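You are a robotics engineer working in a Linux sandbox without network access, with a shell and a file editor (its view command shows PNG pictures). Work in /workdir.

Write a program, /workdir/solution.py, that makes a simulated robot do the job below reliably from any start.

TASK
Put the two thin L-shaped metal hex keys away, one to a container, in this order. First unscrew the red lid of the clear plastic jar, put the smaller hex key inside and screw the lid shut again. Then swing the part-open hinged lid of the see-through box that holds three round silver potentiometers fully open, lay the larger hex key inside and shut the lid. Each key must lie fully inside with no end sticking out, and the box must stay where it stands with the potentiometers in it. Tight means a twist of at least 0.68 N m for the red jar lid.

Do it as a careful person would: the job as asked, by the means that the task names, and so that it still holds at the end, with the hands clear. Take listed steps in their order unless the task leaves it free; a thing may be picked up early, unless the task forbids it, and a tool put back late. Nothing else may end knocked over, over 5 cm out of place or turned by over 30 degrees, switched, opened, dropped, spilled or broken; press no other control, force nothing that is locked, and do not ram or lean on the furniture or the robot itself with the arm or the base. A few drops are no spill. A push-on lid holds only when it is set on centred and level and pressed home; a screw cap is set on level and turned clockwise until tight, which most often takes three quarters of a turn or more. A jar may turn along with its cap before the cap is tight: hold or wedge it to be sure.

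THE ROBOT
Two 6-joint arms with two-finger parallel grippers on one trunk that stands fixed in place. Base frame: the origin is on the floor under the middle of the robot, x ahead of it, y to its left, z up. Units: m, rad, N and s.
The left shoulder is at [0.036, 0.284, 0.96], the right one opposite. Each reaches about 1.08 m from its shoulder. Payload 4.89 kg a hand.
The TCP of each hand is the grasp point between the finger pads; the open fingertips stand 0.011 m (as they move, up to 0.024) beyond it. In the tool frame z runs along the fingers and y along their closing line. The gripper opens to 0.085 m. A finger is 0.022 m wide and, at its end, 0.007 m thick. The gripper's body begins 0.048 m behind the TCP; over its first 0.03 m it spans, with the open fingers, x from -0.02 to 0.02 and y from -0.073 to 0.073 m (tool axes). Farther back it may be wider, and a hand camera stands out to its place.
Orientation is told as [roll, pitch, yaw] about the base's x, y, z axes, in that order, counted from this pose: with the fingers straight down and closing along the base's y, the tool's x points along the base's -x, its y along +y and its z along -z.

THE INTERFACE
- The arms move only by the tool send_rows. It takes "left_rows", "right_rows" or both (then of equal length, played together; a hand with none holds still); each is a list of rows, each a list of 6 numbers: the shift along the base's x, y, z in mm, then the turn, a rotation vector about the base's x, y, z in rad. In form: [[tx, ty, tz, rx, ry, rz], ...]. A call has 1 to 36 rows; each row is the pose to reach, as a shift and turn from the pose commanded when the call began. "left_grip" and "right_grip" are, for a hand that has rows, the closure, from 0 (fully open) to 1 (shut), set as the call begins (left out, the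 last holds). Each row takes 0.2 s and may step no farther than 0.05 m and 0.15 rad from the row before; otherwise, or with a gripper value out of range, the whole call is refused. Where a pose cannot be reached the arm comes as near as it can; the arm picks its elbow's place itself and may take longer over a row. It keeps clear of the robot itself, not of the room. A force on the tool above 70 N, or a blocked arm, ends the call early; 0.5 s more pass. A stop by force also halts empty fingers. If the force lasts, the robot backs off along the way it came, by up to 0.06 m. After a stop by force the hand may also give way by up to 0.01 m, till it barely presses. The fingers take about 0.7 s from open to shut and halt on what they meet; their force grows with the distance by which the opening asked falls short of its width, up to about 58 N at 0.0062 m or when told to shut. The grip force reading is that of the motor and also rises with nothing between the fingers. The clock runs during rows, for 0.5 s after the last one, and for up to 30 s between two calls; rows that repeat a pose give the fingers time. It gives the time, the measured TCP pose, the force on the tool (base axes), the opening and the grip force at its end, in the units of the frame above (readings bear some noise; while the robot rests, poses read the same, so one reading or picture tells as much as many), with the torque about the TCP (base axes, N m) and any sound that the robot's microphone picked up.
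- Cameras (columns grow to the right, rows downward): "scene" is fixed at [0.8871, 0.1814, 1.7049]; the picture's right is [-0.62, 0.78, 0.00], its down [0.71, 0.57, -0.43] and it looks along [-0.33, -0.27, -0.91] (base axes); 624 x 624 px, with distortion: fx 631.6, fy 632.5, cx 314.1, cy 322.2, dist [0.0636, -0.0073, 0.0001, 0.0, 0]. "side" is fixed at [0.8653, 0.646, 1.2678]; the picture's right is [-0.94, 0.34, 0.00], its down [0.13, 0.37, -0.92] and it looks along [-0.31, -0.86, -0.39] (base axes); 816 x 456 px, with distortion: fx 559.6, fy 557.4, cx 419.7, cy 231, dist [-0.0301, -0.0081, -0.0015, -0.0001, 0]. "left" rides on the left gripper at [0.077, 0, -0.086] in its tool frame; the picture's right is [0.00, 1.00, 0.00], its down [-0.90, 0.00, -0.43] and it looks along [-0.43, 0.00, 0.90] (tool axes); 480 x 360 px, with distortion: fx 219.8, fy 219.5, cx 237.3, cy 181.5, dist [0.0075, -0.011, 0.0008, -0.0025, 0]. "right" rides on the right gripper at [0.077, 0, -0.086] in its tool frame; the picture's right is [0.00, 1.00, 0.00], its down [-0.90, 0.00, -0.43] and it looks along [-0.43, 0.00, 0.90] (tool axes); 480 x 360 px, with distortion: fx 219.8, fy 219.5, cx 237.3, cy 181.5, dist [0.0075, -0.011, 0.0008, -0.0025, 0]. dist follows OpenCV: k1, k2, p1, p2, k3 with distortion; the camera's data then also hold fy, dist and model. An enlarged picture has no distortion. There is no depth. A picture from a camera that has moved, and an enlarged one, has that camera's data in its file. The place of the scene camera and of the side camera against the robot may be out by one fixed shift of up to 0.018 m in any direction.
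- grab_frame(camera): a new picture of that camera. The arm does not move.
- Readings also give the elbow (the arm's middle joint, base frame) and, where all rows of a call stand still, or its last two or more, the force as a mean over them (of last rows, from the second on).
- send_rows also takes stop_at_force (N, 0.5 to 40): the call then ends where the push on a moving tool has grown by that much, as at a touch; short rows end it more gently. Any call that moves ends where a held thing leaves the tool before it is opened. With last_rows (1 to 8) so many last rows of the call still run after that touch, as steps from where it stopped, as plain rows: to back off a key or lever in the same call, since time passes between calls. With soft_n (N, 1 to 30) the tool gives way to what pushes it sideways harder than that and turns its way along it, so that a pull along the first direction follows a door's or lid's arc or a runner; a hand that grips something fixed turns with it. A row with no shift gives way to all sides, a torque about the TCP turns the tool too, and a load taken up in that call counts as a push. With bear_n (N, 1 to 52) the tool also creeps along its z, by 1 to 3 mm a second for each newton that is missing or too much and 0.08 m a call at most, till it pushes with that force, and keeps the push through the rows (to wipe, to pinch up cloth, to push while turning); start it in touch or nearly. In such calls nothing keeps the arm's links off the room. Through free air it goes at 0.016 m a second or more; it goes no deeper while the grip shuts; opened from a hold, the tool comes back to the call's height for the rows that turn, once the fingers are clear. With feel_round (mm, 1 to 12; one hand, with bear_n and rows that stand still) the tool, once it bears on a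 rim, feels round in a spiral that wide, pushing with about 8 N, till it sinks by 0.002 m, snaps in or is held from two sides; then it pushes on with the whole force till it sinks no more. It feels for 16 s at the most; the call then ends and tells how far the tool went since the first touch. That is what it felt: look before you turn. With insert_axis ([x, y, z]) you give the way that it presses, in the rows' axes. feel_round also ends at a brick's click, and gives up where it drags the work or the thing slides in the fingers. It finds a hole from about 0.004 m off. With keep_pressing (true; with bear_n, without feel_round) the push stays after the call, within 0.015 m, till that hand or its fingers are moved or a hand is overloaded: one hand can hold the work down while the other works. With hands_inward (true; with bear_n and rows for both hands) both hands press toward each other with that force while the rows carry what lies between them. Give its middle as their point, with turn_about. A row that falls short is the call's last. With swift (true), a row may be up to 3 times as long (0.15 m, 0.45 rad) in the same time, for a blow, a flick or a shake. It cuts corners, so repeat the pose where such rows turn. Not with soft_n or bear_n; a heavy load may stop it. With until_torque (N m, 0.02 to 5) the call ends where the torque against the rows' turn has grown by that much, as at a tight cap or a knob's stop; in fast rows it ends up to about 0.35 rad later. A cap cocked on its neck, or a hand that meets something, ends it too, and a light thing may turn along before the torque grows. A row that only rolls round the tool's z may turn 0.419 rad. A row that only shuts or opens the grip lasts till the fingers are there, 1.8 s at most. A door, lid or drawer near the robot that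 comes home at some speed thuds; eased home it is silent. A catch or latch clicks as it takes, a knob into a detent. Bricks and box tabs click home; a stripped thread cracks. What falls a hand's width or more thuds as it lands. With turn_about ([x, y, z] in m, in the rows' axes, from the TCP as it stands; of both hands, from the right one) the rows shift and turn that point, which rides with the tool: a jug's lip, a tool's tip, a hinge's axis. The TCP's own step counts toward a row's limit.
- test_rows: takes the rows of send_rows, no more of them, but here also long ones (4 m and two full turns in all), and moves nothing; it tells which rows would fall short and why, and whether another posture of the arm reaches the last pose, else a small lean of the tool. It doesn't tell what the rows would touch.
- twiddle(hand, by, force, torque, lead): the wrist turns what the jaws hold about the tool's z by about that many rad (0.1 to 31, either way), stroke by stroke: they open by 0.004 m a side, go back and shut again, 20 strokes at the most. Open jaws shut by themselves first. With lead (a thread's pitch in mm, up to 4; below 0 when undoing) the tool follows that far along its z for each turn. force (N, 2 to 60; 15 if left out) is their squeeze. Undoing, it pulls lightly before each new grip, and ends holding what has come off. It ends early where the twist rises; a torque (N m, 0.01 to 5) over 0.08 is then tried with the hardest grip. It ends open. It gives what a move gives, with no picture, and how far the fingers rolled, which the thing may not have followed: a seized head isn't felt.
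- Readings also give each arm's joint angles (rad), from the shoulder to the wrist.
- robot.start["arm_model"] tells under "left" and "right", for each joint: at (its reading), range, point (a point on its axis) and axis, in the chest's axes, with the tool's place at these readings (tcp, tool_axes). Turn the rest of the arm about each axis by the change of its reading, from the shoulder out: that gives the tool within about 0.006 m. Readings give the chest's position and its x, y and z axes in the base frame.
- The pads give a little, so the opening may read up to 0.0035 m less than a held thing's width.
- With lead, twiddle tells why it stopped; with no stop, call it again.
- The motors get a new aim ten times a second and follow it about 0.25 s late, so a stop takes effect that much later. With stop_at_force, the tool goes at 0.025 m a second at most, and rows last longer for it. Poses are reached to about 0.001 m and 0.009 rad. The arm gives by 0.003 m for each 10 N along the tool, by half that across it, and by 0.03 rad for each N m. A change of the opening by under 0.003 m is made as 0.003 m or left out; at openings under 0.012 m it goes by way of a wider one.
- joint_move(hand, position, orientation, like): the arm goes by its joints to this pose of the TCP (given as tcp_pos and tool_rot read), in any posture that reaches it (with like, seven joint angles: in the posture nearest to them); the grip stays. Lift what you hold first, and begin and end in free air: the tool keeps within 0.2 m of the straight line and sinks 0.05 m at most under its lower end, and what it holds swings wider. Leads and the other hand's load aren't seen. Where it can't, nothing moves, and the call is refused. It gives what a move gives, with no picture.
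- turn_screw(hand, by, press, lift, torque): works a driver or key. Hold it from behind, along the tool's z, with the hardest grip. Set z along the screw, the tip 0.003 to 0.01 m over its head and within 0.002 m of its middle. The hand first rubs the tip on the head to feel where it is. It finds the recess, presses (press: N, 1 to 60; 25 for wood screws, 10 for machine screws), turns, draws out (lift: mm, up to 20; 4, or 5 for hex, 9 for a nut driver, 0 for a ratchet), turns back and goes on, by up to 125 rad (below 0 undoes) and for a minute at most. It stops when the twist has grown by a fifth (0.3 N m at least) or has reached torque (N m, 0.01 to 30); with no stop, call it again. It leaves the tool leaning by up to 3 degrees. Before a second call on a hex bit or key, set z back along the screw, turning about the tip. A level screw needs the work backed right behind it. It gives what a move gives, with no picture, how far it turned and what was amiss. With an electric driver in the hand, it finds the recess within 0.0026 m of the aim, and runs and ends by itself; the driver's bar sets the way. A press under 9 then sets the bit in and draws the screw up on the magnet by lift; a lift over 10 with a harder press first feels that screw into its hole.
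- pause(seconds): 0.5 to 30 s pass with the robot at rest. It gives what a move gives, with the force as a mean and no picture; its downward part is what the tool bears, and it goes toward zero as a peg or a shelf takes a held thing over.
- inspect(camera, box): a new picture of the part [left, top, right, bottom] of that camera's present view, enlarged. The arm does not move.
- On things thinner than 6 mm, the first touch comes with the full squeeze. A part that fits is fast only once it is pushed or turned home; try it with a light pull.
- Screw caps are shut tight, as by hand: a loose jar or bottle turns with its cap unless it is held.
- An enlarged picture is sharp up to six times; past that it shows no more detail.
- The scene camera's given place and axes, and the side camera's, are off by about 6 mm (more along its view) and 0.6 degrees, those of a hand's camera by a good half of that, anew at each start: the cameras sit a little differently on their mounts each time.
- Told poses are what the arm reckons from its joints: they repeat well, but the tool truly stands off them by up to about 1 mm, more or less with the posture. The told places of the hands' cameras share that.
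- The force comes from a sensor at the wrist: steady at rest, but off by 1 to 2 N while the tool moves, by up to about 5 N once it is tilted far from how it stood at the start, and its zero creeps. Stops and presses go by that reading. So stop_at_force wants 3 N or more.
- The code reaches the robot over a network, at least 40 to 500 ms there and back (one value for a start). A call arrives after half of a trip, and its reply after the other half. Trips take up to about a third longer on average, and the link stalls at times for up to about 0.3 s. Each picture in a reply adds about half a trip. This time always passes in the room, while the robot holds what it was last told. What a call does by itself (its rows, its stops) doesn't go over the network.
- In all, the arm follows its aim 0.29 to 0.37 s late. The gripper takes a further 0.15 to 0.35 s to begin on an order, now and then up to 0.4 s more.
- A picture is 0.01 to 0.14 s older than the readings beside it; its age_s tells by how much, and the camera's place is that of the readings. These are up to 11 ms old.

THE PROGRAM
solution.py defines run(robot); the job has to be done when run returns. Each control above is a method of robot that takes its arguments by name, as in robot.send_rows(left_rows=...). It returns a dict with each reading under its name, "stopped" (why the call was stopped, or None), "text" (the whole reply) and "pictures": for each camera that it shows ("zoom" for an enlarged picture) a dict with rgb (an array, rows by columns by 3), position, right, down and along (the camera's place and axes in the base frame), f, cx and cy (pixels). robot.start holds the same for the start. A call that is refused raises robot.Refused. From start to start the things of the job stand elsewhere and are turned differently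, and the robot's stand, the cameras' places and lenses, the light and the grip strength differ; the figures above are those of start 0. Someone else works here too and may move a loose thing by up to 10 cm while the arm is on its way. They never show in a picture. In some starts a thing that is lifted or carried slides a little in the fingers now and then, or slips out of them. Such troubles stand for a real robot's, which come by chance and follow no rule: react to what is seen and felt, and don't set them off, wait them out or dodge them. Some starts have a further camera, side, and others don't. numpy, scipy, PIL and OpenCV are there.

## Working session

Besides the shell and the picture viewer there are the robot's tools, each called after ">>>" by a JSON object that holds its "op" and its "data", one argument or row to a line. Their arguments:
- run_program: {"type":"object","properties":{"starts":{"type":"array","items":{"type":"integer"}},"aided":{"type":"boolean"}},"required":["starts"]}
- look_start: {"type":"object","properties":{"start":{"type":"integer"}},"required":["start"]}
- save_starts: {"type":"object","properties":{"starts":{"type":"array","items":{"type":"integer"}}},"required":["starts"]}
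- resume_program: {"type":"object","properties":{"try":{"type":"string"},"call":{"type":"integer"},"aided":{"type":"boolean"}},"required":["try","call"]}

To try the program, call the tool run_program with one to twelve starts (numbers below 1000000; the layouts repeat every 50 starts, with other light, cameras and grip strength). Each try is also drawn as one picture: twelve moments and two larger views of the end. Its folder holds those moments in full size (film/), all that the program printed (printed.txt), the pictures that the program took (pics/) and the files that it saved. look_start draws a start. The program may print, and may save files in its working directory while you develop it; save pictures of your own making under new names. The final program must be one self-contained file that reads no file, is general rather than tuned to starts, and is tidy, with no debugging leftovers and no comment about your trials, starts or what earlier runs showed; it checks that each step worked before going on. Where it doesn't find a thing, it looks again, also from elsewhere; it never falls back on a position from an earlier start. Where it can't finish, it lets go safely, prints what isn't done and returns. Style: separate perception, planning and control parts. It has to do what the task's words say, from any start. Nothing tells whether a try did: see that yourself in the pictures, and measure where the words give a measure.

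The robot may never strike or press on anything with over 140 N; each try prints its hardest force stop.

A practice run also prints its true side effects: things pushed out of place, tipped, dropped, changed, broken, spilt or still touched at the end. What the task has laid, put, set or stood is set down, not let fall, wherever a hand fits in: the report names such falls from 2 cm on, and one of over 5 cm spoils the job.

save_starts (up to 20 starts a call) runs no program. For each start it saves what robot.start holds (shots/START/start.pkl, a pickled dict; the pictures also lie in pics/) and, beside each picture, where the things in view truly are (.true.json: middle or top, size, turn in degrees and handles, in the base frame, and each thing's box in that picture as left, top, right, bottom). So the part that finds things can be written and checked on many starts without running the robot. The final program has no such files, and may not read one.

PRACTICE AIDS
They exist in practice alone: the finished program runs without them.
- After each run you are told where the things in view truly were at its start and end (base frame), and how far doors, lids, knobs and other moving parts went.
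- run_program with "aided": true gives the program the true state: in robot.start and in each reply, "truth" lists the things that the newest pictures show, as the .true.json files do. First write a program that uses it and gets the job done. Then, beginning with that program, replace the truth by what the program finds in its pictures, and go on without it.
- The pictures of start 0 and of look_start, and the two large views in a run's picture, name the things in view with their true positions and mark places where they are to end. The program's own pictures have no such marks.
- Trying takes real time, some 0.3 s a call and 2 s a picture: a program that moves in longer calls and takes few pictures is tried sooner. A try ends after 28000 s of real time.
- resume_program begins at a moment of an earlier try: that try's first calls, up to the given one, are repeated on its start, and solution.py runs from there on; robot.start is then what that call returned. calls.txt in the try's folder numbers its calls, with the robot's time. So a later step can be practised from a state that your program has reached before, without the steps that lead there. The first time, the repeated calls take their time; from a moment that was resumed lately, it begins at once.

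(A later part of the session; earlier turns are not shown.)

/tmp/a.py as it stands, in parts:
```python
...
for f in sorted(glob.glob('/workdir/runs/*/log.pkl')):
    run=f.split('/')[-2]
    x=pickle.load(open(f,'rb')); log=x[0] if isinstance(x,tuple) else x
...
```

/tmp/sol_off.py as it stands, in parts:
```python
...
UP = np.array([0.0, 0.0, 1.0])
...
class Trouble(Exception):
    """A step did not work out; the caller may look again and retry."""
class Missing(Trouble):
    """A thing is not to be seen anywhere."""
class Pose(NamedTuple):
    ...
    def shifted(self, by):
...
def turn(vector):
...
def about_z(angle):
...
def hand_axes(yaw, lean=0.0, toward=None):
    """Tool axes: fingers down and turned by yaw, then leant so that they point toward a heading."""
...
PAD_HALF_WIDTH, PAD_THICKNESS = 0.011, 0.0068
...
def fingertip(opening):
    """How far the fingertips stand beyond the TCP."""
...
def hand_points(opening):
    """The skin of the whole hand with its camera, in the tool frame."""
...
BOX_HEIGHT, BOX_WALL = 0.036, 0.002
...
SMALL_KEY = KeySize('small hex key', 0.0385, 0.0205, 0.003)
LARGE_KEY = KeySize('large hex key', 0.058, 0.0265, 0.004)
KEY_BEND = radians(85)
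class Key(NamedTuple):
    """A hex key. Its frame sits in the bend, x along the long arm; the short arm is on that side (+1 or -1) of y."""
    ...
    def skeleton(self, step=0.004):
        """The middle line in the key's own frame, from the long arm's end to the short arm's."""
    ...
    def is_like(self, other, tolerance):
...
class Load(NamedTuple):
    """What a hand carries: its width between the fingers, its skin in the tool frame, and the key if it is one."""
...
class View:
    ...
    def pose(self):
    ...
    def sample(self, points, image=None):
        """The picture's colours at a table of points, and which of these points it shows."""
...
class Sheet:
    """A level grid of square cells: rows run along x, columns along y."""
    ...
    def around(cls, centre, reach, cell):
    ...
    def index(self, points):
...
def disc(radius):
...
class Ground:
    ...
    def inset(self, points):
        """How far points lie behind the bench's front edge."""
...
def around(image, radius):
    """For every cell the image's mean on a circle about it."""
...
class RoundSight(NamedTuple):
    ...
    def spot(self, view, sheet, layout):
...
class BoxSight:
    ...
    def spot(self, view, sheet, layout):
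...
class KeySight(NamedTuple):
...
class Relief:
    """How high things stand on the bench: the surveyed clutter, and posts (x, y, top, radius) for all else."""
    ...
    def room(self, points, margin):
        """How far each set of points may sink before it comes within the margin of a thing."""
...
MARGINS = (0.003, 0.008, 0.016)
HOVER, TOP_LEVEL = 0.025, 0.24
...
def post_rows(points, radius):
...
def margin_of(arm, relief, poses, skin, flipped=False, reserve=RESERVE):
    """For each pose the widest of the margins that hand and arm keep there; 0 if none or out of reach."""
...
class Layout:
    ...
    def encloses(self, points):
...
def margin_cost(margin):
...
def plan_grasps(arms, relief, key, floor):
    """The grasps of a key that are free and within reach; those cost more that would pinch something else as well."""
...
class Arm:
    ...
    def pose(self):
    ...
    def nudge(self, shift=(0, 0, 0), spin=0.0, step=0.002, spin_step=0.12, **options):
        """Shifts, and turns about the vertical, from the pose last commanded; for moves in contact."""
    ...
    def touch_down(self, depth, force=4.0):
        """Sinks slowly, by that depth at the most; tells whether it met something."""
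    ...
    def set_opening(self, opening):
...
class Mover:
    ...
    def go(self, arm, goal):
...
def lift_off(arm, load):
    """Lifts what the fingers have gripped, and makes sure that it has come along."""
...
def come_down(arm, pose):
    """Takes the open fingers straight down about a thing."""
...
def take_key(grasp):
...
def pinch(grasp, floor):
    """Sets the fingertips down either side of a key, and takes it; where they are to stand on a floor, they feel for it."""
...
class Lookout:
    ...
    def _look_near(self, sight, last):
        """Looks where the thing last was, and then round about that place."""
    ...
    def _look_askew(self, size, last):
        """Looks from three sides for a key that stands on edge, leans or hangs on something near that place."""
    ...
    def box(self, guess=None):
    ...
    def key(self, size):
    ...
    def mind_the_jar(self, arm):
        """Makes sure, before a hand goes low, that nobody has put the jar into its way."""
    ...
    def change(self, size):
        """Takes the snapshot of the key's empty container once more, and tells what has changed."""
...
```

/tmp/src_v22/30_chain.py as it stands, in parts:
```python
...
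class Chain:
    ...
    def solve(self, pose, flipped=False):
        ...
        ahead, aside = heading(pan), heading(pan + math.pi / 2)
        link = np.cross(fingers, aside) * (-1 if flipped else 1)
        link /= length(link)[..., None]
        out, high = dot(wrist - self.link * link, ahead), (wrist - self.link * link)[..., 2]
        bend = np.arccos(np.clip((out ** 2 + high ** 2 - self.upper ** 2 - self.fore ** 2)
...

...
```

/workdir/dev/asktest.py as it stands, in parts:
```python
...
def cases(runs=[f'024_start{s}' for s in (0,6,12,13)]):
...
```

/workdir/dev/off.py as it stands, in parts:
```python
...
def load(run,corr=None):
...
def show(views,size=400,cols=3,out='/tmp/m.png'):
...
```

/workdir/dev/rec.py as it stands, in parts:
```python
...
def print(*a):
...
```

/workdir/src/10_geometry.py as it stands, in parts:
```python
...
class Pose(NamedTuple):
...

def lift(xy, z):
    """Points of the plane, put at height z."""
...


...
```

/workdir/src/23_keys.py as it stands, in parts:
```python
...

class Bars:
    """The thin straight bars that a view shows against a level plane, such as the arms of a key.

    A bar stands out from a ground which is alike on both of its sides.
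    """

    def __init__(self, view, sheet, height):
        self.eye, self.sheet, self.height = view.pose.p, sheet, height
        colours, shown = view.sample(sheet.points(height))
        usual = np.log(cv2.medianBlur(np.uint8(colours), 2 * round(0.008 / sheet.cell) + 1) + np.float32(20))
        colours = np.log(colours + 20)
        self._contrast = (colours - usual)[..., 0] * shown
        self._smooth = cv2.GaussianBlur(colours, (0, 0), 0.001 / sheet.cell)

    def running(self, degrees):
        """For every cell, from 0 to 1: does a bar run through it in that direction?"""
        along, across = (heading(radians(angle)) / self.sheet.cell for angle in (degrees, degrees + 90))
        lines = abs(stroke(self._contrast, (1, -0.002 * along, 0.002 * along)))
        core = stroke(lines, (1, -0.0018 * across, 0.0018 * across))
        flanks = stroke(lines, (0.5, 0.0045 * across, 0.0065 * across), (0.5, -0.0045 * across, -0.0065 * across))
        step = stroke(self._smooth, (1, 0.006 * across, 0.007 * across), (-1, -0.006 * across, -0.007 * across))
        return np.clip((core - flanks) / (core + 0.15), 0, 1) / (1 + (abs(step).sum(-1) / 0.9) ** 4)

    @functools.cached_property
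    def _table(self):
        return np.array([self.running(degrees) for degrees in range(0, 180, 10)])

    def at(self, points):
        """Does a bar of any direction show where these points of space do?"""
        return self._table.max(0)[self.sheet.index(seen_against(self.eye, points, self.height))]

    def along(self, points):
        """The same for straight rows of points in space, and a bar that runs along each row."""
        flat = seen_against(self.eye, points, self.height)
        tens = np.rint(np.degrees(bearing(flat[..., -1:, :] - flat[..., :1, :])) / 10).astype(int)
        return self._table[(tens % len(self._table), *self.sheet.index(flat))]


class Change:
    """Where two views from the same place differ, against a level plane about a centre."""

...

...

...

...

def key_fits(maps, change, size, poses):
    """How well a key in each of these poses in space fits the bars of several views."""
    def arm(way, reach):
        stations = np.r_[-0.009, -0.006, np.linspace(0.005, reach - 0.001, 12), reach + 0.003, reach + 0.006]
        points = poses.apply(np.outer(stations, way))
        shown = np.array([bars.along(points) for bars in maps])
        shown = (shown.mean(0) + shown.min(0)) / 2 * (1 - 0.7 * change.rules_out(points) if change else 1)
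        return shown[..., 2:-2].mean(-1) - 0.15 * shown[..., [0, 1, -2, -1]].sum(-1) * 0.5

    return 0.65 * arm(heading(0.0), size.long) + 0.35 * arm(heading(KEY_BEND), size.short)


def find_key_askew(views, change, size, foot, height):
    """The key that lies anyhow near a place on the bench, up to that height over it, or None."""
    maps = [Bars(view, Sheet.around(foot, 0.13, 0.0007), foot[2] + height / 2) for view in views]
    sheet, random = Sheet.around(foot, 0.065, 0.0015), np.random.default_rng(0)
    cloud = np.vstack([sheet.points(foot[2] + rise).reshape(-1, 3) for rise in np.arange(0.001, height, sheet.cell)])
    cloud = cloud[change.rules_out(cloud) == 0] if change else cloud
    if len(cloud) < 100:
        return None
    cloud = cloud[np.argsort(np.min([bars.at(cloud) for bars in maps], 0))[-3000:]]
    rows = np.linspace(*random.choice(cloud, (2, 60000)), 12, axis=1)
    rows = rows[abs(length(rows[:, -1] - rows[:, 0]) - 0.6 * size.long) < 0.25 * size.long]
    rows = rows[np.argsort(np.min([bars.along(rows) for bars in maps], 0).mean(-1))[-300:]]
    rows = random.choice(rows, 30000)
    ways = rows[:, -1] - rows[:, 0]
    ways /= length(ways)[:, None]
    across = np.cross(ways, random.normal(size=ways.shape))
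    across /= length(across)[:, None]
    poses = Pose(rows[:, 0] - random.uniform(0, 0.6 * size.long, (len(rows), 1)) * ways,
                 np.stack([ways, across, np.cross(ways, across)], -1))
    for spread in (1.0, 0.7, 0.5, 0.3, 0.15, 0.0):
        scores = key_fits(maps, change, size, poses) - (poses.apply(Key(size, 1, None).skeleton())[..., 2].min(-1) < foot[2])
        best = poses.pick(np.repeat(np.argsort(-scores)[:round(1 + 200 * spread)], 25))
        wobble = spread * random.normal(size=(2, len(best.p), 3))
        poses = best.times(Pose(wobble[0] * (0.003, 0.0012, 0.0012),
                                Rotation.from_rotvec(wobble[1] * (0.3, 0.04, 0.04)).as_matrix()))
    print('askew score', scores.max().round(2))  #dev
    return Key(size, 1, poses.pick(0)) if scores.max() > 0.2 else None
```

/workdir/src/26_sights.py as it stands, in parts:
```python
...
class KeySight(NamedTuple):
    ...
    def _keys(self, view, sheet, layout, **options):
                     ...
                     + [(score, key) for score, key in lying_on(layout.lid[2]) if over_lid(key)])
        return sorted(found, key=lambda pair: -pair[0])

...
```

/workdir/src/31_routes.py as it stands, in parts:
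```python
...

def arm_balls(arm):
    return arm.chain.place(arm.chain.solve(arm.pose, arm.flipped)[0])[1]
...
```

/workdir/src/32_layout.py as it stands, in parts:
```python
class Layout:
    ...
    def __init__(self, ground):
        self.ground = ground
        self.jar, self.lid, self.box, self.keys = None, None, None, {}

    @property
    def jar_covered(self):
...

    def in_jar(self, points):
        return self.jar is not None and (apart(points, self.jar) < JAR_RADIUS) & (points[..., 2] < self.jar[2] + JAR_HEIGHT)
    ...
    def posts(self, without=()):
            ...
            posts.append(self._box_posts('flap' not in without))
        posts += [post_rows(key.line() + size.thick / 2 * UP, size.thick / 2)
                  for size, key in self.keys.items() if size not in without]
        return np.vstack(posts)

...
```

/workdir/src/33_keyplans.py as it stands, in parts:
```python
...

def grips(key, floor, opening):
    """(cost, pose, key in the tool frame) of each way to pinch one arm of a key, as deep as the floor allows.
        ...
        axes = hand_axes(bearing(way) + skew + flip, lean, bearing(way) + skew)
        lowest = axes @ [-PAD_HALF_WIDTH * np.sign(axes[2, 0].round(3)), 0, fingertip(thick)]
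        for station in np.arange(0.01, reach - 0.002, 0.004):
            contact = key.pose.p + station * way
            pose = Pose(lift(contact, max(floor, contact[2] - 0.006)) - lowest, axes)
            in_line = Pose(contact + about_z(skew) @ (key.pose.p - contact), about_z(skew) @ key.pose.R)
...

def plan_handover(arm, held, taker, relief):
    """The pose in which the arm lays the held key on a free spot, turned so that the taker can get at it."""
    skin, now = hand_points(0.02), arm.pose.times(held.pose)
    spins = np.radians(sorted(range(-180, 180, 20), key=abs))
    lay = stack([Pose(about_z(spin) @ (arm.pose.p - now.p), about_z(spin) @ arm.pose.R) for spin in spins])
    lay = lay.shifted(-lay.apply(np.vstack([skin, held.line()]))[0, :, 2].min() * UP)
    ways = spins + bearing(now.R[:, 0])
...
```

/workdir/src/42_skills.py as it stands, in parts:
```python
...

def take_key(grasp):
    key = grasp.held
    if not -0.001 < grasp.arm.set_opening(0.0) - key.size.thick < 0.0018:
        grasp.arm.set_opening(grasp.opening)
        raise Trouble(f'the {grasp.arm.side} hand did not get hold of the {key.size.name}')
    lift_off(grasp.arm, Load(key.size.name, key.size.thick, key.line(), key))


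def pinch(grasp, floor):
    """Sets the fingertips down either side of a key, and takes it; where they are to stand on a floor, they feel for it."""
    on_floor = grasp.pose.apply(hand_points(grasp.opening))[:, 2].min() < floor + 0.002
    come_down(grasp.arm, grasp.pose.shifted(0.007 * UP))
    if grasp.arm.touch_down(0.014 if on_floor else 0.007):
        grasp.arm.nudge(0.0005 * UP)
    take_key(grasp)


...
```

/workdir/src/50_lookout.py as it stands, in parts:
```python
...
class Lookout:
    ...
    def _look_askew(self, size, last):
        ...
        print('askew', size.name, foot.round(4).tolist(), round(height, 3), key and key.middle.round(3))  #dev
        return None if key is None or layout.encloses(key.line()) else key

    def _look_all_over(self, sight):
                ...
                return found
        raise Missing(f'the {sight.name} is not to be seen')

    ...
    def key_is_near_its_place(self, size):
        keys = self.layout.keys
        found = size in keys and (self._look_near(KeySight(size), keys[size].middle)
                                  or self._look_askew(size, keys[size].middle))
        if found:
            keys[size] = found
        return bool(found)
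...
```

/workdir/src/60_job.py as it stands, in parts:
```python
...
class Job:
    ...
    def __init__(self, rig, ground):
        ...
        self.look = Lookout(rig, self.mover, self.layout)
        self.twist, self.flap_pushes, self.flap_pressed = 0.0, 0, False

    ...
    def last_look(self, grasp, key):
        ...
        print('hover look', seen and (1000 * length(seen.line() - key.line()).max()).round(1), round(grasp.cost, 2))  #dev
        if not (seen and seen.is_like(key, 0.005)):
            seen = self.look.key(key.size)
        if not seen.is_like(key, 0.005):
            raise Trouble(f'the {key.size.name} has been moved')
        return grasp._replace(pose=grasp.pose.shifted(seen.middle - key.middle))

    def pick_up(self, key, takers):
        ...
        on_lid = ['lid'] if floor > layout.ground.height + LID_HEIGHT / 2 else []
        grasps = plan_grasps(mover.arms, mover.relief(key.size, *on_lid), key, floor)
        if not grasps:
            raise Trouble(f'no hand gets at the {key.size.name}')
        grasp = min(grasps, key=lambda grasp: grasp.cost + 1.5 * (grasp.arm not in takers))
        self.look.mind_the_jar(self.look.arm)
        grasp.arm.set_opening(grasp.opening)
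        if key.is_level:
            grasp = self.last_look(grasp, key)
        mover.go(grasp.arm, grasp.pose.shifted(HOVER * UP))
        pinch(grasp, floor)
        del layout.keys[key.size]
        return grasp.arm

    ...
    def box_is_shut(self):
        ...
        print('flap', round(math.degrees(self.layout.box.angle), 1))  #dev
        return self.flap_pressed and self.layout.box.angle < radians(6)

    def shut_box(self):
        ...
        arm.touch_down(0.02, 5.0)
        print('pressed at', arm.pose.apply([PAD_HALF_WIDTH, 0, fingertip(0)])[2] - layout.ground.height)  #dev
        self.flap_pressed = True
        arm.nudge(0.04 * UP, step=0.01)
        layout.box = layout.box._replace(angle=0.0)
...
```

```bash
cd /workdir && sed -i "s/^    run=f.split/    if os.path.getsize(f)<100: continue\n    run=f.split/" /tmp/a.py && python /tmp/a.py 2>&1 | cut -c1-220 | tail -30
```

```text
023_start0 22 beige wood [ 1.01  -0.308  0.891] [ 1.01  -0.292  0.891] survey/follow
023_start0 34 beige wood [ 1.01  -0.292  0.891] [ 1.01  -0.276  0.891] hieve/everything/jar/_find/_look_near/_look_at/_face/go/_travel/follow
023_start12 22 beige wood [ 0.96  -0.308  0.891] [ 0.96  -0.324  0.891] survey/follow
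023_start12 26 beige wood [ 0.96  -0.324  0.891] [ 0.96  -0.292  0.891] survey/follow
023_start12 34 beige wood [ 0.96  -0.292  0.891] [ 0.96  -0.308  0.891] hieve/everything/jar/_find/_look_near/_look_at/_face/go/_travel/follow
023_start12 43 beige wood [ 0.96  -0.308  0.891] [ 0.96  -0.324  0.891] hieve/everything/key/_find/_look_near/_look_at/_face/go/_travel/follow
023_start12 95 beige wood [ 0.96  -0.324  0.891] [ 0.992 -0.48   0.869] pick_up/go/_travel/follow
023_start12 104 beige wood [ 0.992 -0.48   0.869] [ 0.96  -0.276  0.891] go/_travel/follow
023_start19 34 beige wood [ 0.96  -0.324  0.891] [ 0.96  -0.292  0.891] hieve/everything/jar/_find/_look_near/_look_at/_face/go/_travel/follow
023_start19 90 beige wood [ 0.96  -0.292  0.891] [ 0.96  -0.324  0.891] pick_up/go/_travel/follow
023_start6 34 beige wood [ 0.96  -0.324  0.891] [ 0.96  -0.292  0.891] hieve/everything/jar/_find/_look_near/_look_at/_face/go/_travel/follow
023_start6 43 beige wood [ 0.96  -0.292  0.891] [ 0.96  -0.276  0.891] hieve/everything/key/_find/_look_near/_look_at/_face/go/_travel/follow
024_start0 22 beige wood [ 1.01  -0.308  0.891] [ 1.01  -0.292  0.891] survey/follow
024_start0 34 beige wood [ 1.01  -0.292  0.891] [ 1.01  -0.276  0.891] hieve/everything/jar/_find/_look_near/_look_at/_face/go/_travel/follow
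024_start12 22 beige wood [ 0.96  -0.308  0.891] [ 0.96  -0.324  0.891] survey/follow
024_start12 26 beige wood [ 0.96  -0.324  0.891] [ 0.96  -0.292  0.891] survey/follow
024_start12 34 beige wood [ 0.96  -0.292  0.891] [ 0.96  -0.308  0.891] hieve/everything/jar/_find/_look_near/_look_at/_face/go/_travel/follow
024_start12 43 beige wood [ 0.96  -0.308  0.891] [ 0.96  -0.324  0.891] achieve/everything/_find/_look_near/_look_at/_face/go/_travel/follow
024_start12 185 beige wood [ 0.96  -0.324  0.891] [ 0.992 -0.48   0.869] fetch_key/key/_look_all_over/_hand_views/_face/go/_travel/follow
024_start12 187 beige wood [ 0.992 -0.48   0.869] [ 0.96  -0.276  0.891] fetch_key/key/_look_all_over/_hand_views/_face/go/_travel/follow
024_start12 195 beige wood [ 0.96  -0.276  0.891] [ 0.992 -0.48   0.869] fetch_key/key/_look_all_over/_look_at/_face/go/_travel/follow
024_start12 238 beige wood [ 0.992 -0.48   0.869] [ 0.96  -0.324  0.891] fetch_key/key/_look_all_over/_look_at/_face/go/_travel/follow
024_start12 247 beige wood [ 0.96  -0.324  0.891] [ 0.992 -0.48   0.869] fetch_key/key/_look_all_over/_hand_views/_face/go/_travel/follow
024_start12 249 beige wood [ 0.992 -0.48   0.869] [ 0.96  -0.276  0.891] fetch_key/key/_look_all_over/_hand_views/_face/go/_travel/follow
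024_start12 259 beige wood [ 0.96  -0.276  0.891] [ 0.992 -0.48   0.869] fetch_key/key/_look_all_over/_look_at/_face/go/_travel/follow
024_start12 265 beige wood [ 0.992 -0.48   0.869] [ 0.96  -0.324  0.891] /key/key_is_near_its_place/_look_near/_look_at/_face/go/_travel/follow
024_start12 269 beige wood [ 0.96  -0.324  0.891] [ 0.992 -0.48   0.869] fetch_key/pick_up/last_look/go/_travel/follow
024_start13 191 beige wood [ 1.06  -0.276  0.891] [ 1.092 -0.48   0.869] fetch_key/key/_look_all_over/_hand_views/_face/go/_travel/follow
024_start6 34 beige wood [ 0.96  -0.324  0.891] [ 0.96  -0.292  0.891] hieve/everything/jar/_find/_look_near/_look_at/_face/go/_travel/follow
024_start6 43 beige wood [ 0.96  -0.292  0.891] [ 0.96  -0.276  0.891] achieve/everything/_find/_look_near/_look_at/_face/go/_travel/follow
```

```bash
cd /workdir && python /tmp/a.py 2>&1 | grep -E "jar|key \[|box" | grep -v "beige\|wood" | cut -c1-200 | tail -20; ls runs/*/log.pkl | wc -l
```

```text
018_start2 89 plastic jar [ 0.82  -0.172  0.903] [ 0.74  -0.149  0.903] achieve/stow_small_key/take_key/key/_find/_face/go/_travel/follow
018_start3 105 small hex key [ 0.463 -0.464  0.032] [-0.092 -0.789  0.008] achieve/small_key_is_stowed/jar/_find/_face/go/_travel/follow
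020_start7 88 plastic jar [ 0.82  -0.221  0.903] [ 0.761 -0.192  0.903] take_key/key/_find/_face/go/_travel/follow
020_start7 128 plastic jar [ 0.761 -0.192  0.903] [ 0.782 -0.124  0.903] go/_travel/follow
56
```

```bash
cd /workdir && python - <<'E'
import re
p='src/23_keys.py'; s=open(p).read()
a=s.index('class Bars:'); b=s.index('class Change:')
s=s[:a]+'''class Bars:
    """The thin straight bars that a view shows on a level plane, such as the arms of a key.

    A bar stands out from a ground which is alike on both of its sides.
    """

    def __init__(self, view, sheet, height):
        colours, shown = view.sample(sheet.points(height))
        usual = np.log(cv2.medianBlur(np.uint8(colours), 2 * round(0.008 / sheet.cell) + 1) + np.float32(20))
        colours, self.cell = np.log(colours + 20), sheet.cell
        self._contrast = (colours - usual)[..., 0] * shown
        self._smooth = cv2.GaussianBlur(colours, (0, 0), 0.001 / sheet.cell)

    def running(self, degrees):
        """For every cell, from 0 to 1: does a bar run through it in that direction?"""
        along, across = (heading(radians(angle)) / self.cell for angle in (degrees, degrees + 90))
        lines = abs(stroke(self._contrast, (1, -0.002 * along, 0.002 * along)))
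        core = stroke(lines, (1, -0.0018 * across, 0.0018 * across))
        flanks = stroke(lines, (0.5, 0.0045 * across, 0.0065 * across), (0.5, -0.0045 * across, -0.0065 * across))
        step = stroke(self._smooth, (1, 0.006 * across, 0.007 * across), (-1, -0.006 * across, -0.007 * across))
        return np.clip((core - flanks) / (core + 0.15), 0, 1) / (1 + (abs(step).sum(-1) / 0.9) ** 4)


class EdgePairs:
    """The parallel edges, a key's width apart, that a view shows against a level plane, whatever the ground."""

    def __init__(self, view, sheet, height):
        self.eye, self.sheet, self.height = view.pose.p, sheet, height
        colours, shown = view.sample(sheet.points(height))
        colours = cv2.GaussianBlur(np.log(colours + 20), (0, 0), 0.0003 / sheet.cell)
        slopes = np.stack(np.gradient(colours, axis=(0, 1)), -1) * cv2.erode(np.uint8(shown), disc(2))[..., None, None]
        self._table = np.array([self._running(slopes, radians(degrees)) for degrees in range(0, 180, 10)])

    def _running(self, slopes, angle):
        along, across = (0.001 * heading(way)[:2] / self.sheet.cell for way in (angle, angle + math.pi / 2))
        rise = abs(stroke(slopes @ np.float32(across), (1, -2 * along, 2 * along))).max(-1)
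        unrest = stroke(abs(slopes @ np.float32(along)), (1, -2 * along, 2 * along)).max(-1)
        edges = cv2.dilate(np.clip((rise - 1.5 * unrest) / (rise + 0.06), 0, 1), disc(1))
        return np.max([np.minimum(*(stroke(edges, (1, side * across, side * across)) for side in (half, -half)))
                       for half in (1.5, 2.0, 2.5, 3.0)], 0)

    def at(self, points):
        """From 0 to 1: does a pair of any direction show where these points of space do?"""
        return self._table.max(0)[self.sheet.index(seen_against(self.eye, points, self.height))]

    def along(self, points):
        """The same for straight rows of points in space, and a pair that runs along each row."""
        flat = seen_against(self.eye, points, self.height)
        tens = np.rint(np.degrees(bearing(flat[..., -1:, :] - flat[..., :1, :])) / 10).astype(int)
        return self._table[(tens % len(self._table), *self.sheet.index(flat))]


'''+s[b:]
a=s.index('def key_fits')
s=s[:a]+'''def key_fits(maps, change, size, poses):
    """How well a key in each of these poses in space fits the edges of several views."""
    def arm(way, reach, count):
        stations = np.r_[-0.009, -0.006, np.linspace(0.005, reach - 0.001, count), reach + 0.003, reach + 0.006]
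        points = poses.apply(np.outer(stations, way))
        shown = np.array([edges.along(points) for edges in maps]) * (1 - 0.7 * change.rules_out(points) if change else 1)
        fits = shown[..., 2:-2].mean(-1) - 0.3 * shown[..., [0, 1, -2, -1]].mean(-1)
        return 0.7 * fits.mean(0) + 0.3 * fits.min(0)

    return 0.65 * arm(heading(0.0), size.long, 12) + 0.35 * arm(heading(KEY_BEND), size.short, 6)


def likely_poses(maps, cloud, size, random):
    """Many poses of a key whose long arm runs through the cloud of points along edges that all views show."""
    def best(candidates, evidence, count):
        return candidates[np.argsort(np.mean(evidence, 0) + np.min(evidence, 0))[-count:]]

    cloud = best(cloud, [edges.at(cloud) for edges in maps], 4000)
    pairs = random.choice(cloud, (2, 150000))
    rows = np.linspace(*pairs[:, abs(length(pairs[1] - pairs[0]) - 0.6 * size.long) < 0.25 * size.long], 12, axis=1)
    rows = random.choice(best(rows, [edges.along(rows).mean(-1) for edges in maps], 300), 30000)
    ways = unit(rows[:, -1] - rows[:, 0])
    across = unit(np.cross(ways, random.normal(size=ways.shape)))
    return Pose(rows[:, 0] - random.uniform(0, 0.6 * size.long, (len(rows), 1)) * ways,
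                np.stack([ways, across, np.cross(ways, across)], -1))


def find_key_askew(views, change, size, foot, height):
    """The key that lies anyhow near a place on the bench, up to that height over it, or None."""
    maps = [EdgePairs(view, Sheet.around(foot, 0.1, 0.0005), foot[2] + height / 2) for view in views]
    sheet, random = Sheet.around(foot, 0.065, 0.0012), np.random.default_rng(0)
    cloud = np.vstack([sheet.points(foot[2] + rise).reshape(-1, 3) for rise in np.arange(0.001, height, sheet.cell)])
    poses = likely_poses(maps, cloud[change.rules_out(cloud) == 0] if change else cloud, size, random)
    for spread in (1.0, 1.0, 0.7, 0.7, 0.5, 0.3, 0.15, 0.0):
        sunk = poses.apply(Key(size, 1, None).skeleton())[..., 2].min(-1) < foot[2]
        scores = key_fits(maps, change, size, poses) - sunk
        best = poses.pick(np.repeat(np.argsort(-scores)[:round(1 + 300 * spread)], 25))
        wobble = spread * random.normal(size=(2, len(best.p), 3)) * random.random((len(best.p), 1))
        poses = best.times(Pose(wobble[0] * (0.004, 0.0015, 0.0015),
                                Rotation.from_rotvec(wobble[1] * (0.5, 0.05, 0.05)).as_matrix()))
    print('askew score', scores.max().round(2))  #dev
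    return Key(size, 1, poses.pick(0)) if scores.max() > 0.3 else None
'''
open(p,'w').write(s)
p='src/10_geometry.py'; s=open(p).read()
s=s.replace('''def lift(xy, z):''','''def unit(vector):
    return vector / length(vector)[..., None]


def lift(xy, z):''')
open(p,'w').write(s)
p='src/30_chain.py'; s=open(p).read()
s=s.replace('''        link = np.cross(fingers, aside) * (-1 if flipped else 1)
        link /= length(link)[..., None]
''','''        link = unit(np.cross(fingers, aside)) * (-1 if flipped else 1)
''')
open(p,'w').write(s)
E
cat > /tmp/a.py <<'E'
exec(open('/workdir/dev/asktest.py').read())
OFF={SMALL_KEY:(0.0145,0.0065,0),LARGE_KEY:(0.0227,0.008,0)}
for name,size,foot,h,ch,vs,L,t,b,a in cases():
    t0=time.time(); key=find_key_askew(vs,ch,size,foot,h)
    print(name,size.name,len(vs),key and round(1000*length(key.pose.apply(OFF[size])-t['centre'])),round(time.time()-t0,1))
    # null: the truth ruled out
    class C2:
        def rules_out(s,p): return ch.rules_out(p)|(length(p-np.array(t['centre']))<0.045)
    find_key_askew(vs,C2(),size,foot,h)
E
OMP_NUM_THREADS=1 python /tmp/a.py
```

```text
askew score 0.51
start0#102 large hex key 3 3 2.1
askew score 0.17
askew score 0.53
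start0#176 large hex key 3 3 2.0
askew score 0.4
askew score 0.48
start0#279 small hex key 3 4 2.2
askew score 0.21
askew score 0.46
start0#325 small hex key 3 3 2.3
askew score 0.21
askew score 0.65
start6#137 large hex key 3 2 2.1
askew score 0.19
askew score 0.52
start6#178 small hex key 3 4 2.2
askew score 0.2
askew score 0.52
start12#118 large hex key 3 2 2.2
askew score 0.31
askew score 0.63
start12#303 small hex key 3 2 2.3
askew score 0.23
askew score 0.58
start13#151 large hex key 3 11 2.2
askew score 0.46
askew score 0.52
start13#312 small hex key 3 17 2.1
askew score 0.44
```

```bash
cd /workdir && python - <<'E'
def sub(p,a,b,n=1):
    p='src/'+p; s=open(p).read(); assert s.count(a)>=1,(p,a); open(p,'w').write(s.replace(a,b))
sub('23_keys.py','''def key_fits(maps, change, size, poses):''','''def key_fits(maps, weigh, size, poses):''')
sub('23_keys.py',''' * (1 - 0.7 * change.rules_out(points) if change else 1)''',''' * weigh(points)''')
sub('23_keys.py','''def likely_poses(maps, cloud, size, random):''','''def likely_poses(maps, weigh, size, cloud, random):''')
sub('23_keys.py','''[edges.at(cloud) for edges in maps], 4000)''','''np.array([edges.at(cloud) for edges in maps]) * weigh(cloud), 4000)''')
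sub('23_keys.py','''    """The key that lies anyhow near a place on the bench, up to that height over it, or None."""
''','''    """The key that lies anyhow near a place on the bench, up to that height over it, or None."""
    def weigh(points):
        return 1 - 0.7 * change.rules_out(points) if change else 1

''')
sub('23_keys.py','''likely_poses(maps, cloud[change.rules_out(cloud) == 0] if change else cloud, size, random)''','''likely_poses(maps, weigh, size, cloud, random)''')
sub('23_keys.py','key_fits(maps, change, size, poses) - sunk','key_fits(maps, weigh, size, poses) - sunk')
sub('23_keys.py','scores.max() > 0.3 else','scores.max() > 0.35 else')
E
OMP_NUM_THREADS=1 python /tmp/a.py | grep -v "score 0.[12]" | paste - - - | cut -c1-150
```

```text
askew score 0.51	start0#102 large hex key 3 3 2.3	askew score 0.54
start0#176 large hex key 3 3 2.3	askew score 0.41	askew score 0.48
start0#279 small hex key 3 4 2.1	askew score 0.46	start0#325 small hex key 3 3 2.4
askew score 0.65	start6#137 large hex key 3 2 2.4	askew score 0.53
start6#178 small hex key 3 2 2.5	askew score 0.52	start12#118 large hex key 3 1 2.3
askew score 0.31	askew score 0.63	start12#303 small hex key 3 1 2.4
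askew score 0.58	start13#151 large hex key 3 11 2.3	askew score 0.41
askew score 0.52	start13#312 small hex key 3 18 2.3	askew score 0.46
```

```bash
cd /workdir && cat > dev/ed.py <<'E'
def sub(p,a,b):
    import glob
    p=glob.glob('/workdir/src/'+p+'*')[0]; s=open(p).read(); assert s.count(a)==1,(p,s.count(a),a); open(p,'w').write(s.replace(a,b))
E
python - <<'E'
exec(open('/workdir/dev/ed.py').read())
# doubts
sub('32','''        self.jar, self.lid, self.box, self.keys = None, None, None, {}
''','''        self.jar, self.lid, self.box, self.keys = None, None, None, {}
        self.doubted = []
''')
sub('32','''    def in_jar(self, points):''','''    def doubts(self, key):
        """How often a key that was seen just so has failed to be there."""
        return sum(key.is_like(other, 0.012) for other in self.doubted)

    def in_jar(self, points):''')
sub('26','''        return sorted(found, key=lambda pair: -pair[0])''','''        return sorted((pair for pair in found if layout.doubts(pair[1]) < 2), key=lambda pair: -pair[0])''')
sub('50','''        return None if key is None or layout.encloses(key.line()) else key''','''        return None if key is None or layout.encloses(key.line()) or layout.doubts(key) > 1 else key''')
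sub('50','''        raise Missing(f'the {sight.name} is not to be seen')''','''        self.layout.doubted.clear()
        raise Missing(f'the {sight.name} is not to be seen')''')
sub('50','''        found = size in keys and (self._look_near(KeySight(size), keys[size].middle)
                                  or self._look_askew(size, keys[size].middle))
        if found:
''','''        if size not in keys:
            return False
        found = self._look_near(KeySight(size), keys[size].middle)
        if not found or self.layout.doubts(found):
            found = self._look_askew(size, (found or keys[size]).middle) or found
        if found:
''')
sub('60','''        if not (seen and seen.is_like(key, 0.005)):
            seen = self.look.key(key.size)
        if not seen.is_like(key, 0.005):
            raise Trouble(f'the {key.size.name} has been moved')
        return grasp._replace(pose=grasp.pose.shifted(seen.middle - key.middle))
''','''        if seen and seen.is_like(key, 0.005):
            return grasp._replace(pose=grasp.pose.shifted(seen.middle - key.middle))
        self.layout.doubted.append(key)
        if not self.look.key(key.size).is_like(key, 0.006):
            raise Trouble(f'the {key.size.name} does not lie as it seemed to')
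        return grasp

    def push_clear(self, key, floor, relief):
        arm, pose, shift = plan_shove(self.mover.arms, relief, key, floor)
        arm.set_opening(0.0)
        self.mover.go(arm, pose.shifted(HOVER * UP))
        shove(arm, pose, floor, shift)
        self.layout.keys[key.size] = key._replace(pose=key.pose.shifted(shift / 2))
''')
sub('60','''        grasps = plan_grasps(mover.arms, mover.relief(key.size, *on_lid), key, floor)
        if not grasps:
            raise Trouble(f'no hand gets at the {key.size.name}')
        grasp = min(grasps, key=lambda grasp: grasp.cost + 1.5 * (grasp.arm not in takers))
        self.look.mind_the_jar(self.look.arm)
''','''        self.look.mind_the_jar(self.look.arm)
        relief = mover.relief(key.size, *on_lid)
        grasps = plan_grasps(mover.arms, relief, key, floor)
        if not grasps:
            self.push_clear(key, floor, relief)
            raise Trouble(f'the {key.size.name} lay too close to something and had to be pushed clear')
        grasp = min(grasps, key=lambda grasp: grasp.cost + 1.5 * (grasp.arm not in takers))
''')
sub('60','''        pinch(grasp, floor)
        del layout.keys[key.size]
''','''        layout.doubted.append(key)
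        set_tips_down(grasp.arm, grasp.pose, floor, 0.0005)
        take_key(grasp)
        layout.doubted.clear()
        del layout.keys[key.size]
''')
sub('42','''def pinch(grasp, floor):
    """Sets the fingertips down either side of a key, and takes it; where they are to stand on a floor, they feel for it."""
    on_floor = grasp.pose.apply(hand_points(grasp.opening))[:, 2].min() < floor + 0.002
    come_down(grasp.arm, grasp.pose.shifted(0.007 * UP))
    if grasp.arm.touch_down(0.014 if on_floor else 0.007):
        grasp.arm.nudge(0.0005 * UP)
    take_key(grasp)
''','''def set_tips_down(arm, pose, floor, ease):
    """Lowers the fingers to the pose; where they are to stand on a floor, they feel for it and ease off again."""
    on_floor = pose.apply(hand_points(arm.opening))[:, 2].min() < floor + 0.002
    come_down(arm, pose.shifted(0.007 * UP))
    if arm.touch_down(0.014 if on_floor else 0.007):
        arm.nudge(ease * UP)


def shove(arm, pose, floor, shift):
    set_tips_down(arm, pose, floor, 0.0015)
    arm.nudge(shift, step=0.004, stop_at_force=5.0)
    arm.nudge(HOVER * UP, step=0.01)
''')
sub('33','''def grips(key, floor, opening):''','''def tips_at(spot, axes, floor, opening):
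    """The pose in which the fingertips' lowest edge reaches past a spot of a key, as far as the floor allows."""
    lowest = axes @ [-PAD_HALF_WIDTH * np.sign(axes[2, 0].round(3)), 0, fingertip(opening)]
    return Pose(lift(spot, max(floor, spot[2] - 0.006)) - lowest, axes)


def grips(key, floor, opening):''')
sub('33','''        lowest = axes @ [-PAD_HALF_WIDTH * np.sign(axes[2, 0].round(3)), 0, fingertip(thick)]
        for station''','''        for station''')
sub('33','''Pose(lift(contact, max(floor, contact[2] - 0.006)) - lowest, axes)''','''tips_at(contact, axes, floor, thick)''')
sub('33','''def plan_handover(arm, held, taker, relief):
    """The pose in which the arm lays the held key on a free spot, turned so that the taker can get at it."""
    skin, now = hand_points(0.02), arm.pose.times(held.pose)
    spins = np.radians(sorted(range(-180, 180, 20), key=abs))
    lay = stack([Pose(about_z(spin) @ (arm.pose.p - now.p), about_z(spin) @ arm.pose.R) for spin in spins])
''','''def plan_shove(arms, relief, key, floor):
    """(arm, pose, shift): shut fingertips come down beside a key that no grasp gets at, and push it into the open."""
    line, skin, options = key.line(), hand_points(0.0), []
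    with_key = Relief(relief.ground, np.vstack([relief.posts, key_posts(key)]))
    stances = list(itertools.product(line[::2], np.radians(np.arange(-180, 180, 30)), np.radians([0, 20, 40])))
    at_key = stack([tips_at(spot, hand_axes(yaw, lean), floor, 0.0) for spot, yaw, lean in stances])
    for arm, way in itertools.product(arms, heading(np.radians(np.arange(0, 360, 30)))):
        track = line + np.linspace(0.005, 0.03, 6)[:, None, None] * way
        if relief.room(track, 0.0).min() < 0 or relief.ground.inset(track).min() < 0.02:
            continue
        poses = at_key.shifted(-0.02 * way)
        margin = np.min([margin_of(arm, with_key, poses.shifted(rise * UP), skin) for rise in (0.0, HOVER)]
                        + [margin_of(arm, relief, at_key.shifted(on * way), skin) for on in (0.0, 0.022)], 0)
        cost = (margin_cost(margin) + [lean + 60 * abs(np.cross(spot - key.middle, way)[2]) for spot, _, lean in stances]
                + sum(relief.room(track[-1], gap) < 0 for gap in MARGINS))
        options.append((cost.min(), arm, poses.pick(cost.argmin()), 0.042 * way))
    cost, *plan = min(options, key=lambda option: option[0], default=[np.inf])
    if np.isinf(cost):
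        raise Trouble(f'no hand gets at the {key.size.name}')
    return plan


def plan_handover(arm, held, taker, relief):
    """The pose in which the arm lays the held key on a free spot, turned so that the taker can get at it.

    A key that is held askew is tipped toward the level, so that it falls flat.
    """
    skin, now = hand_points(0.02), arm.pose.times(held.pose)
    tilt = np.cross(now.R[:, 2], math.copysign(1, now.R[2, 2]) * UP)
    tip, spins = turn(tilt * 0.4 / max(length(tilt), 0.4)), np.radians(sorted(range(-180, 180, 20), key=abs))
    lay = stack([Pose(about_z(spin) @ tip @ (arm.pose.p - now.p), about_z(spin) @ tip @ arm.pose.R) for spin in spins])
''')
sub('31','''def arm_balls(arm):''','''def key_posts(key):
    return post_rows(key.line() + key.size.thick / 2 * UP, key.size.thick / 2)


def arm_balls(arm):''')
sub('32','''        posts += [post_rows(key.line() + size.thick / 2 * UP, size.thick / 2)
                  for size, key in self.keys.items() if size not in without]
        return np.vstack(posts)''','''        return np.vstack(posts + [key_posts(key) for size, key in self.keys.items() if size not in without])''')
sub('60','''self.twist, self.flap_pushes, self.flap_pressed = 0.0, 0, False''','''self.twist, self.flap_pushes, self.flap_level = 0.0, 0, math.inf''')
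sub('60','''        return self.flap_pressed and self.layout.box.angle < radians(6)''','''        return self.flap_level < BOX_HEIGHT + 0.0055 and self.layout.box.angle < radians(9)''')
sub('60','''        print('pressed at', arm.pose.apply([PAD_HALF_WIDTH, 0, fingertip(0)])[2] - layout.ground.height)  #dev
        self.flap_pressed = True
''','''        self.flap_level = arm.pose.apply([PAD_HALF_WIDTH, 0, fingertip(0)])[2] - layout.ground.height
        print('pressed at', self.flap_level)  #dev
''')
E
cat /tmp/e3.py; cat dev/world.py
```

```text
exec(open('/workdir/dev/world.py').read())
rng=np.random.default_rng(0)
for what,size in (('box',LARGE_KEY),('lid',SMALL_KEY),('jar',SMALL_KEY)):
    res=[]
    for n in range(40):
        rig,L=world(n); L.keys={}; L.box=L.box._replace(angle=FLAP_OPEN if what=='box' else radians(49.7)); L.lid=L.jar+SHUT_JAR_HEIGHT*UP if what=='box' else L.jar+(-0.03,-0.13,LID_HEIGHT)
        c={'box':L.box.pose.p,'lid':L.lid,'jar':L.jar}[what]; rel=L.relief()
        way=heading(rng.uniform(0.5,1.5)*math.pi); R=about_z(rng.uniform(0,7)); side=rng.choice([1,-1]); gap=rng.uniform(0,0.006)
        for d in np.arange(0.03,0.15,0.001):
            k=Key(size,side,Pose(np.zeros(3),R)); k=k._replace(pose=Pose(lift(c+d*way-k.middle,0.86+size.thick/2),R))
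            if rel.room(k.line()+0.006*UP,size.thick/2+gap)>0 and L.open_bench(k.line()).all(): break
        g=plan_grasps(rig.arms.values(),rel,k,0.86)
        res.append('%.1f'%min(x.cost for x in g) if g else 'X')
    print(what,' '.join(res))
# offline world for planner tests: truth layouts + a recorded ground shifted along
exec(open('/workdir/dev/off.py').read())
import json,copy
def base_ground():
    if os.path.exists('/tmp/ground.pkl'): 
        d=pickle.load(open('/tmp/ground.pkl','rb')); g=Ground.__new__(Ground); g.__dict__.update(d); g.sheet=Sheet(*WORK_AREA,0.004); return g
    cal=pickle.load(open('/tmp/cal.pkl','rb')); run='013_start33'
    corr={c:Pose(*v) for c,v in cal[run][0].items()}
    V=load(run,corr); S=[v for v in V if v.tag=='survey']; g=Ground((S[0:2],S[3:5],S[5:7]),cal[run][1])
    g.strike(np.array([0.82,-0.17]),0.06); g.strike(np.array([0.82,0.03]),0.08); g.height=0.86; g.bare|=(g.tops==0)&(apart(g.sheet.points(0),[0.82,-0.07])<0.18)&(g.inset(g.sheet.points(0))>0)&(g.sheet.points(0)[...,0]<0.92)
    d=dict(g.__dict__); d.pop('sheet'); d['_front_edge']=tuple(d['_front_edge']); pickle.dump(d,open('/tmp/ground.pkl','wb')); return g
G0=base_ground()
class FakeRobot:
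    def __init__(s,st): s.start=st
def world(s):
    st=pickle.load(open(f'/workdir/shots/{s}/start.pkl','rb')); T={}
    for f in glob.glob(f'/workdir/shots/{s}/pics/*.true.json'):
        for t in json.load(open(f))['things']: T[t['name']]=t
    J=lift(T['plastic jar']['centre'],0.86); d=J[:2]-[0.82,-0.17]
    g=copy.copy(G0); sh=np.round(d/0.004).astype(int); g.tops=np.roll(G0.tops,sh,(0,1)); g.bare=np.roll(G0.bare,sh,(0,1)); g._front_edge=(0,G0._front_edge[1]+d[0]); g.tops[:30]=0
    L=Layout(g); L.jar=J; L.box=Box(Pose(lift(T['clear parts box']['centre'],0.86),np.eye(3)),radians(49.7),np.array([[0.003,y,0] for y in(-POT_PITCH,0,POT_PITCH)]))
    for size,off in((SMALL_KEY,(14.5,6.5)),(LARGE_KEY,(22.7,8))):
        t=T[size.name]; R=about_z(radians(t['yaw']+147)); L.keys[size]=Key(size,1,Pose(lift(np.array(t['centre'])-R@np.array([*off,0])/1000,0.86+size.thick/2),R))
    return Rig(FakeRobot(st)),L
```

```bash
cd /workdir && python - <<'E'
exec(open('/workdir/dev/ed.py').read())
sub('60','''        take_key(grasp)
        layout.doubted.clear()
        del layout.keys[key.size]
''','''        load = grip_key(grasp)
        layout.doubted.clear()
        del layout.keys[key.size]
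        lift_off(grasp.arm, load)
''')
sub('42','''def take_key(grasp):
    key = grasp.held
''','''def grip_key(grasp):
    """Shuts the fingers on the key, and gives it as a load."""
    key = grasp.held
''')
sub('42','''    lift_off(grasp.arm, Load(key.size.name, key.size.thick, key.line(), key))''','''    return Load(key.size.name, key.size.thick, key.line(), key)''')
sub('42','''    take_key(grasp)
''','''    lift_off(grasp.arm, grip_key(grasp))
''')
E
sed -i "s/        res.append('%.1f'%min(x.cost for x in g) if g else 'X')/        if not g:\n            t=time.time()\n            try: a,p,s=plan_shove(rig.arms.values(),rel,k,0.86); k2=k._replace(pose=k.pose.shifted(s*0.7)); print(what,n,a.side,s.round(3),round(np.degrees(np.arccos(-p.R[2,2]))),len(plan_grasps(rig.arms.values(),rel,k2,0.86)),round(time.time()-t,1))\n            except Trouble as e: print(what,n,e)/" /tmp/e3.py; OMP_NUM_THREADS=1 python /tmp/e3.py
```

```text
box 13 left [0.    0.042 0.   ] 0 367 2.4
box 19 no hand gets at the large hex key
box 
lid 3 right [0.    0.042 0.   ] 20 587 2.2
lid 14 right [-0.021  0.036  0.   ] 0 669 2.0
lid 16 right [0.042 0.    0.   ] 0 161 2.5
lid 27 right [-0.021  0.036  0.   ] 20 873 2.1
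lid 36 right [-0.021  0.036  0.   ] 0 835 2.0
lid 37 right [ 0.021 -0.036  0.   ] 0 408 2.0
lid 38 right [-0.036  0.021  0.   ] 0 572 2.3
lid 39 right [0.    0.042 0.   ] 0 662 2.2
lid 
jar 5 right [ 0.021 -0.036  0.   ] 0 6 2.2
jar 8 right [-0.042  0.     0.   ] 40 0 2.0
jar 12 right [ 0.036 -0.021  0.   ] 0 92 2.0
jar 31 left [ 0.021 -0.036  0.   ] 40 0 2.0
jar 34 left [0.    0.042 0.   ] 0 342 1.9
jar 
```

```bash
cd /workdir && export OMP_NUM_THREADS=1; (MOVE=1 timeout 560 python -u dev/mock.py 58 60 62 63 64 65 68 70 > /tmp/m1.txt 2>&1 &); MOVE=1 timeout 560 python -u dev/mock.py 71 73 74 75 84 86 88 96 99 > /tmp/m2.txt 2>&1; sleep 20; cat /tmp/m1.txt /tmp/m2.txt | cut -c1-420
```

```text
58 98 calls 37 pics 925 rows 10s 1  ['MOVED 66 [ 0.808 -0.127  0.86 ]', 'Trouble with "screw the jar shut": the hands find no room at the jar.', 'Trouble with "screw the jar shut": the hands find no room at the jar.', 'Trouble with "screw the jar shut": the hands find no room at the jar.', 'Trouble with "screw the jar shut": the hands find no room at the jar.', 'Trouble with "screw the jar shut": the hands find no ro
60 36 calls 25 pics 464 rows 7s 0  ['MOVED 30 [ 0.918 -0.151  0.86 ]', 'Trouble with "open the jar": the jar is not where it was.', 'Trouble with "open the jar": the hands find no room at the jar.', 'Trouble with "open the jar": the hands find no room at the jar.', 'Trouble with "open the jar": the hands find no room at the jar.', 'Trouble with "open the jar": the hands find no room at the jar.']
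62 277 calls 85 pics 2533 rows 17s 1  ['MOVED 64 [ 0.779 -0.234  0.86 ]', 'Trouble with "screw the jar shut": the hand finds no room at the jar lid.', 'Trouble with "screw the jar shut": the hand finds no room at the jar lid.', 'Trouble with "screw the jar shut": the hand finds no room at the jar lid.', 'Trouble with "screw the jar shut": the hand finds no room at the jar lid.', 'Trouble with "screw the jar shut": th
63 408 calls 100 pics 3234 rows 28s 0  ['MOVED 64 [ 0.883 -0.096  0.86 ]', 'Trouble with "put the small key into the jar": the right hand does not get into the jar.', 'Trouble with "put the small key into the jar": the right hand does not get into the jar.', 'Trouble with "put the small key into the jar": the right hand does not get into the jar.', 'Trouble with "put the small key into the jar": the right hand does n
64 401 calls 100 pics 3117 rows 29s 0  ['MOVED 60 [ 0.938 -0.186  0.86 ]', 'Trouble with "put the small key into the jar": the right hand does not get into the jar.', 'Trouble with "put the small key into the jar": the right hand does not get into the jar.', 'Trouble with "put the small key into the jar": the right hand does not get into the jar.', 'Trouble with "put the small key into the jar": the right hand does n
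65 315 calls 91 pics 3051 rows 26s 0  ['MOVED 29 [ 0.754 -0.082  0.86 ]', "BUMP 29 -0.042 ['achieve', 'open_jar', 'hold_jar', 'go', '_travel']", 'Trouble with "open the jar": the jar is not where it was.', 'Trouble with "put the small key into the jar": the left hand finds no room at the jar lid.', 'Trouble with "put the small key into the jar": the left hand finds no room at the jar lid.', 'Trouble with "put the sma
71 106 calls 39 pics 931 rows 10s 1  ['MOVED 96 [ 0.897 -0.199  0.86 ]', 'Trouble with "screw the jar shut": the left hand did not get hold of the jar.', 'Trouble with "screw the jar shut": the hands find no room at the jar.', 'Trouble with "screw the jar shut": the hands find no room at the jar.', 'Trouble with "screw the jar shut": the hands find no room at the jar.', 'Trouble with "screw the jar shut": the hands f
73 420 calls 101 pics 3337 rows 29s 0  ['MOVED 86 [ 0.904 -0.034  0.86 ]', 'Trouble with "put the small key into the jar": the jar has been moved.', 'Trouble with "put the small key into the jar": the right hand does not get into the jar.', 'Trouble with "put the small key into the jar": the right hand does not get into the jar.', 'Trouble with "put the small key into the jar": the right hand does not get into the ja
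74 41 calls 25 pics 481 rows 7s 0  ['MOVED 31 [ 0.872 -0.246  0.86 ]', "BUMP 33 -0.064 ['run', 'achieve', 'open_jar', 'hold_jar', 'grip_across']", 'Trouble with "open the jar": the left hand did not get hold of the jar.', "BUMP 34 -0.064 ['run', 'run', 'achieve', 'recover', 'unflip']", 'Trouble with "open the jar": the hands find no room at the jar.', 'Trouble with "open the jar": the hands find no room at the jar.']
75 189 calls 48 pics 1668 rows 11s 2  ['MOVED 75 [ 0.852 -0.199  0.86 ]', 'Trouble with "put the small key into the jar": the jar has been moved.']
84 116 calls 45 pics 1052 rows 12s 1  ['MOVED 75 [ 0.818 -0.026  0.86 ]', 'Trouble with "put the small key into the jar": the jar has been moved.', 'Trouble with "screw the jar shut": the hands find no room at the jar.', 'Trouble with "screw the jar shut": the hands find no room at the jar.', 'Trouble with "screw the jar shut": the hands find no room at the jar.', 'Trouble with "screw the jar shut": the hands find no
86 183 calls 43 pics 1623 rows 10s 2  ['MOVED 96 [ 0.833 -0.141  0.86 ]', 'Trouble with "screw the jar shut": the left hand did not get hold of the jar.']
88 95 calls 37 pics 876 rows 10s 1  ['MOVED 61 [ 0.829 -0.305  0.86 ]', 'Trouble with "screw the jar shut": the hands find no room at the jar.', 'Trouble with "screw the jar shut": the hands find no room at the jar.', 'Trouble with "screw the jar shut": the hands find no room at the jar.', 'Trouble with "screw the jar shut": the hands find no room at the jar.', 'Trouble with "screw the jar shut": the hands find no ro
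96 129 calls 45 pics 1172 rows 13s 1  ['MOVED 87 [ 0.887 -0.169  0.86 ]', 'Trouble with "put the small key into the jar": the jar has been moved.', 'Trouble with "screw the jar shut": the hands find no room at the jar.', 'Trouble with "screw the jar shut": the hands find no room at the jar.', 'Trouble with "screw the jar shut": the hands find no room at the jar.', 'Trouble with "screw the jar shut": the hands find no
99 271 calls 83 pics 2331 rows 17s 1  ['MOVED 96 [ 0.739 -0.236  0.86 ]', 'Trouble with "screw the jar shut": the left hand did not get hold of the jar.', 'Trouble with "screw the jar shut": the hand finds no room at the jar lid.', 'Trouble with "screw the jar shut": the hand finds no room at the jar lid.', 'Trouble with "screw the jar shut": the hand finds no room at the jar lid.', 'Trouble with "screw the jar shut"
```

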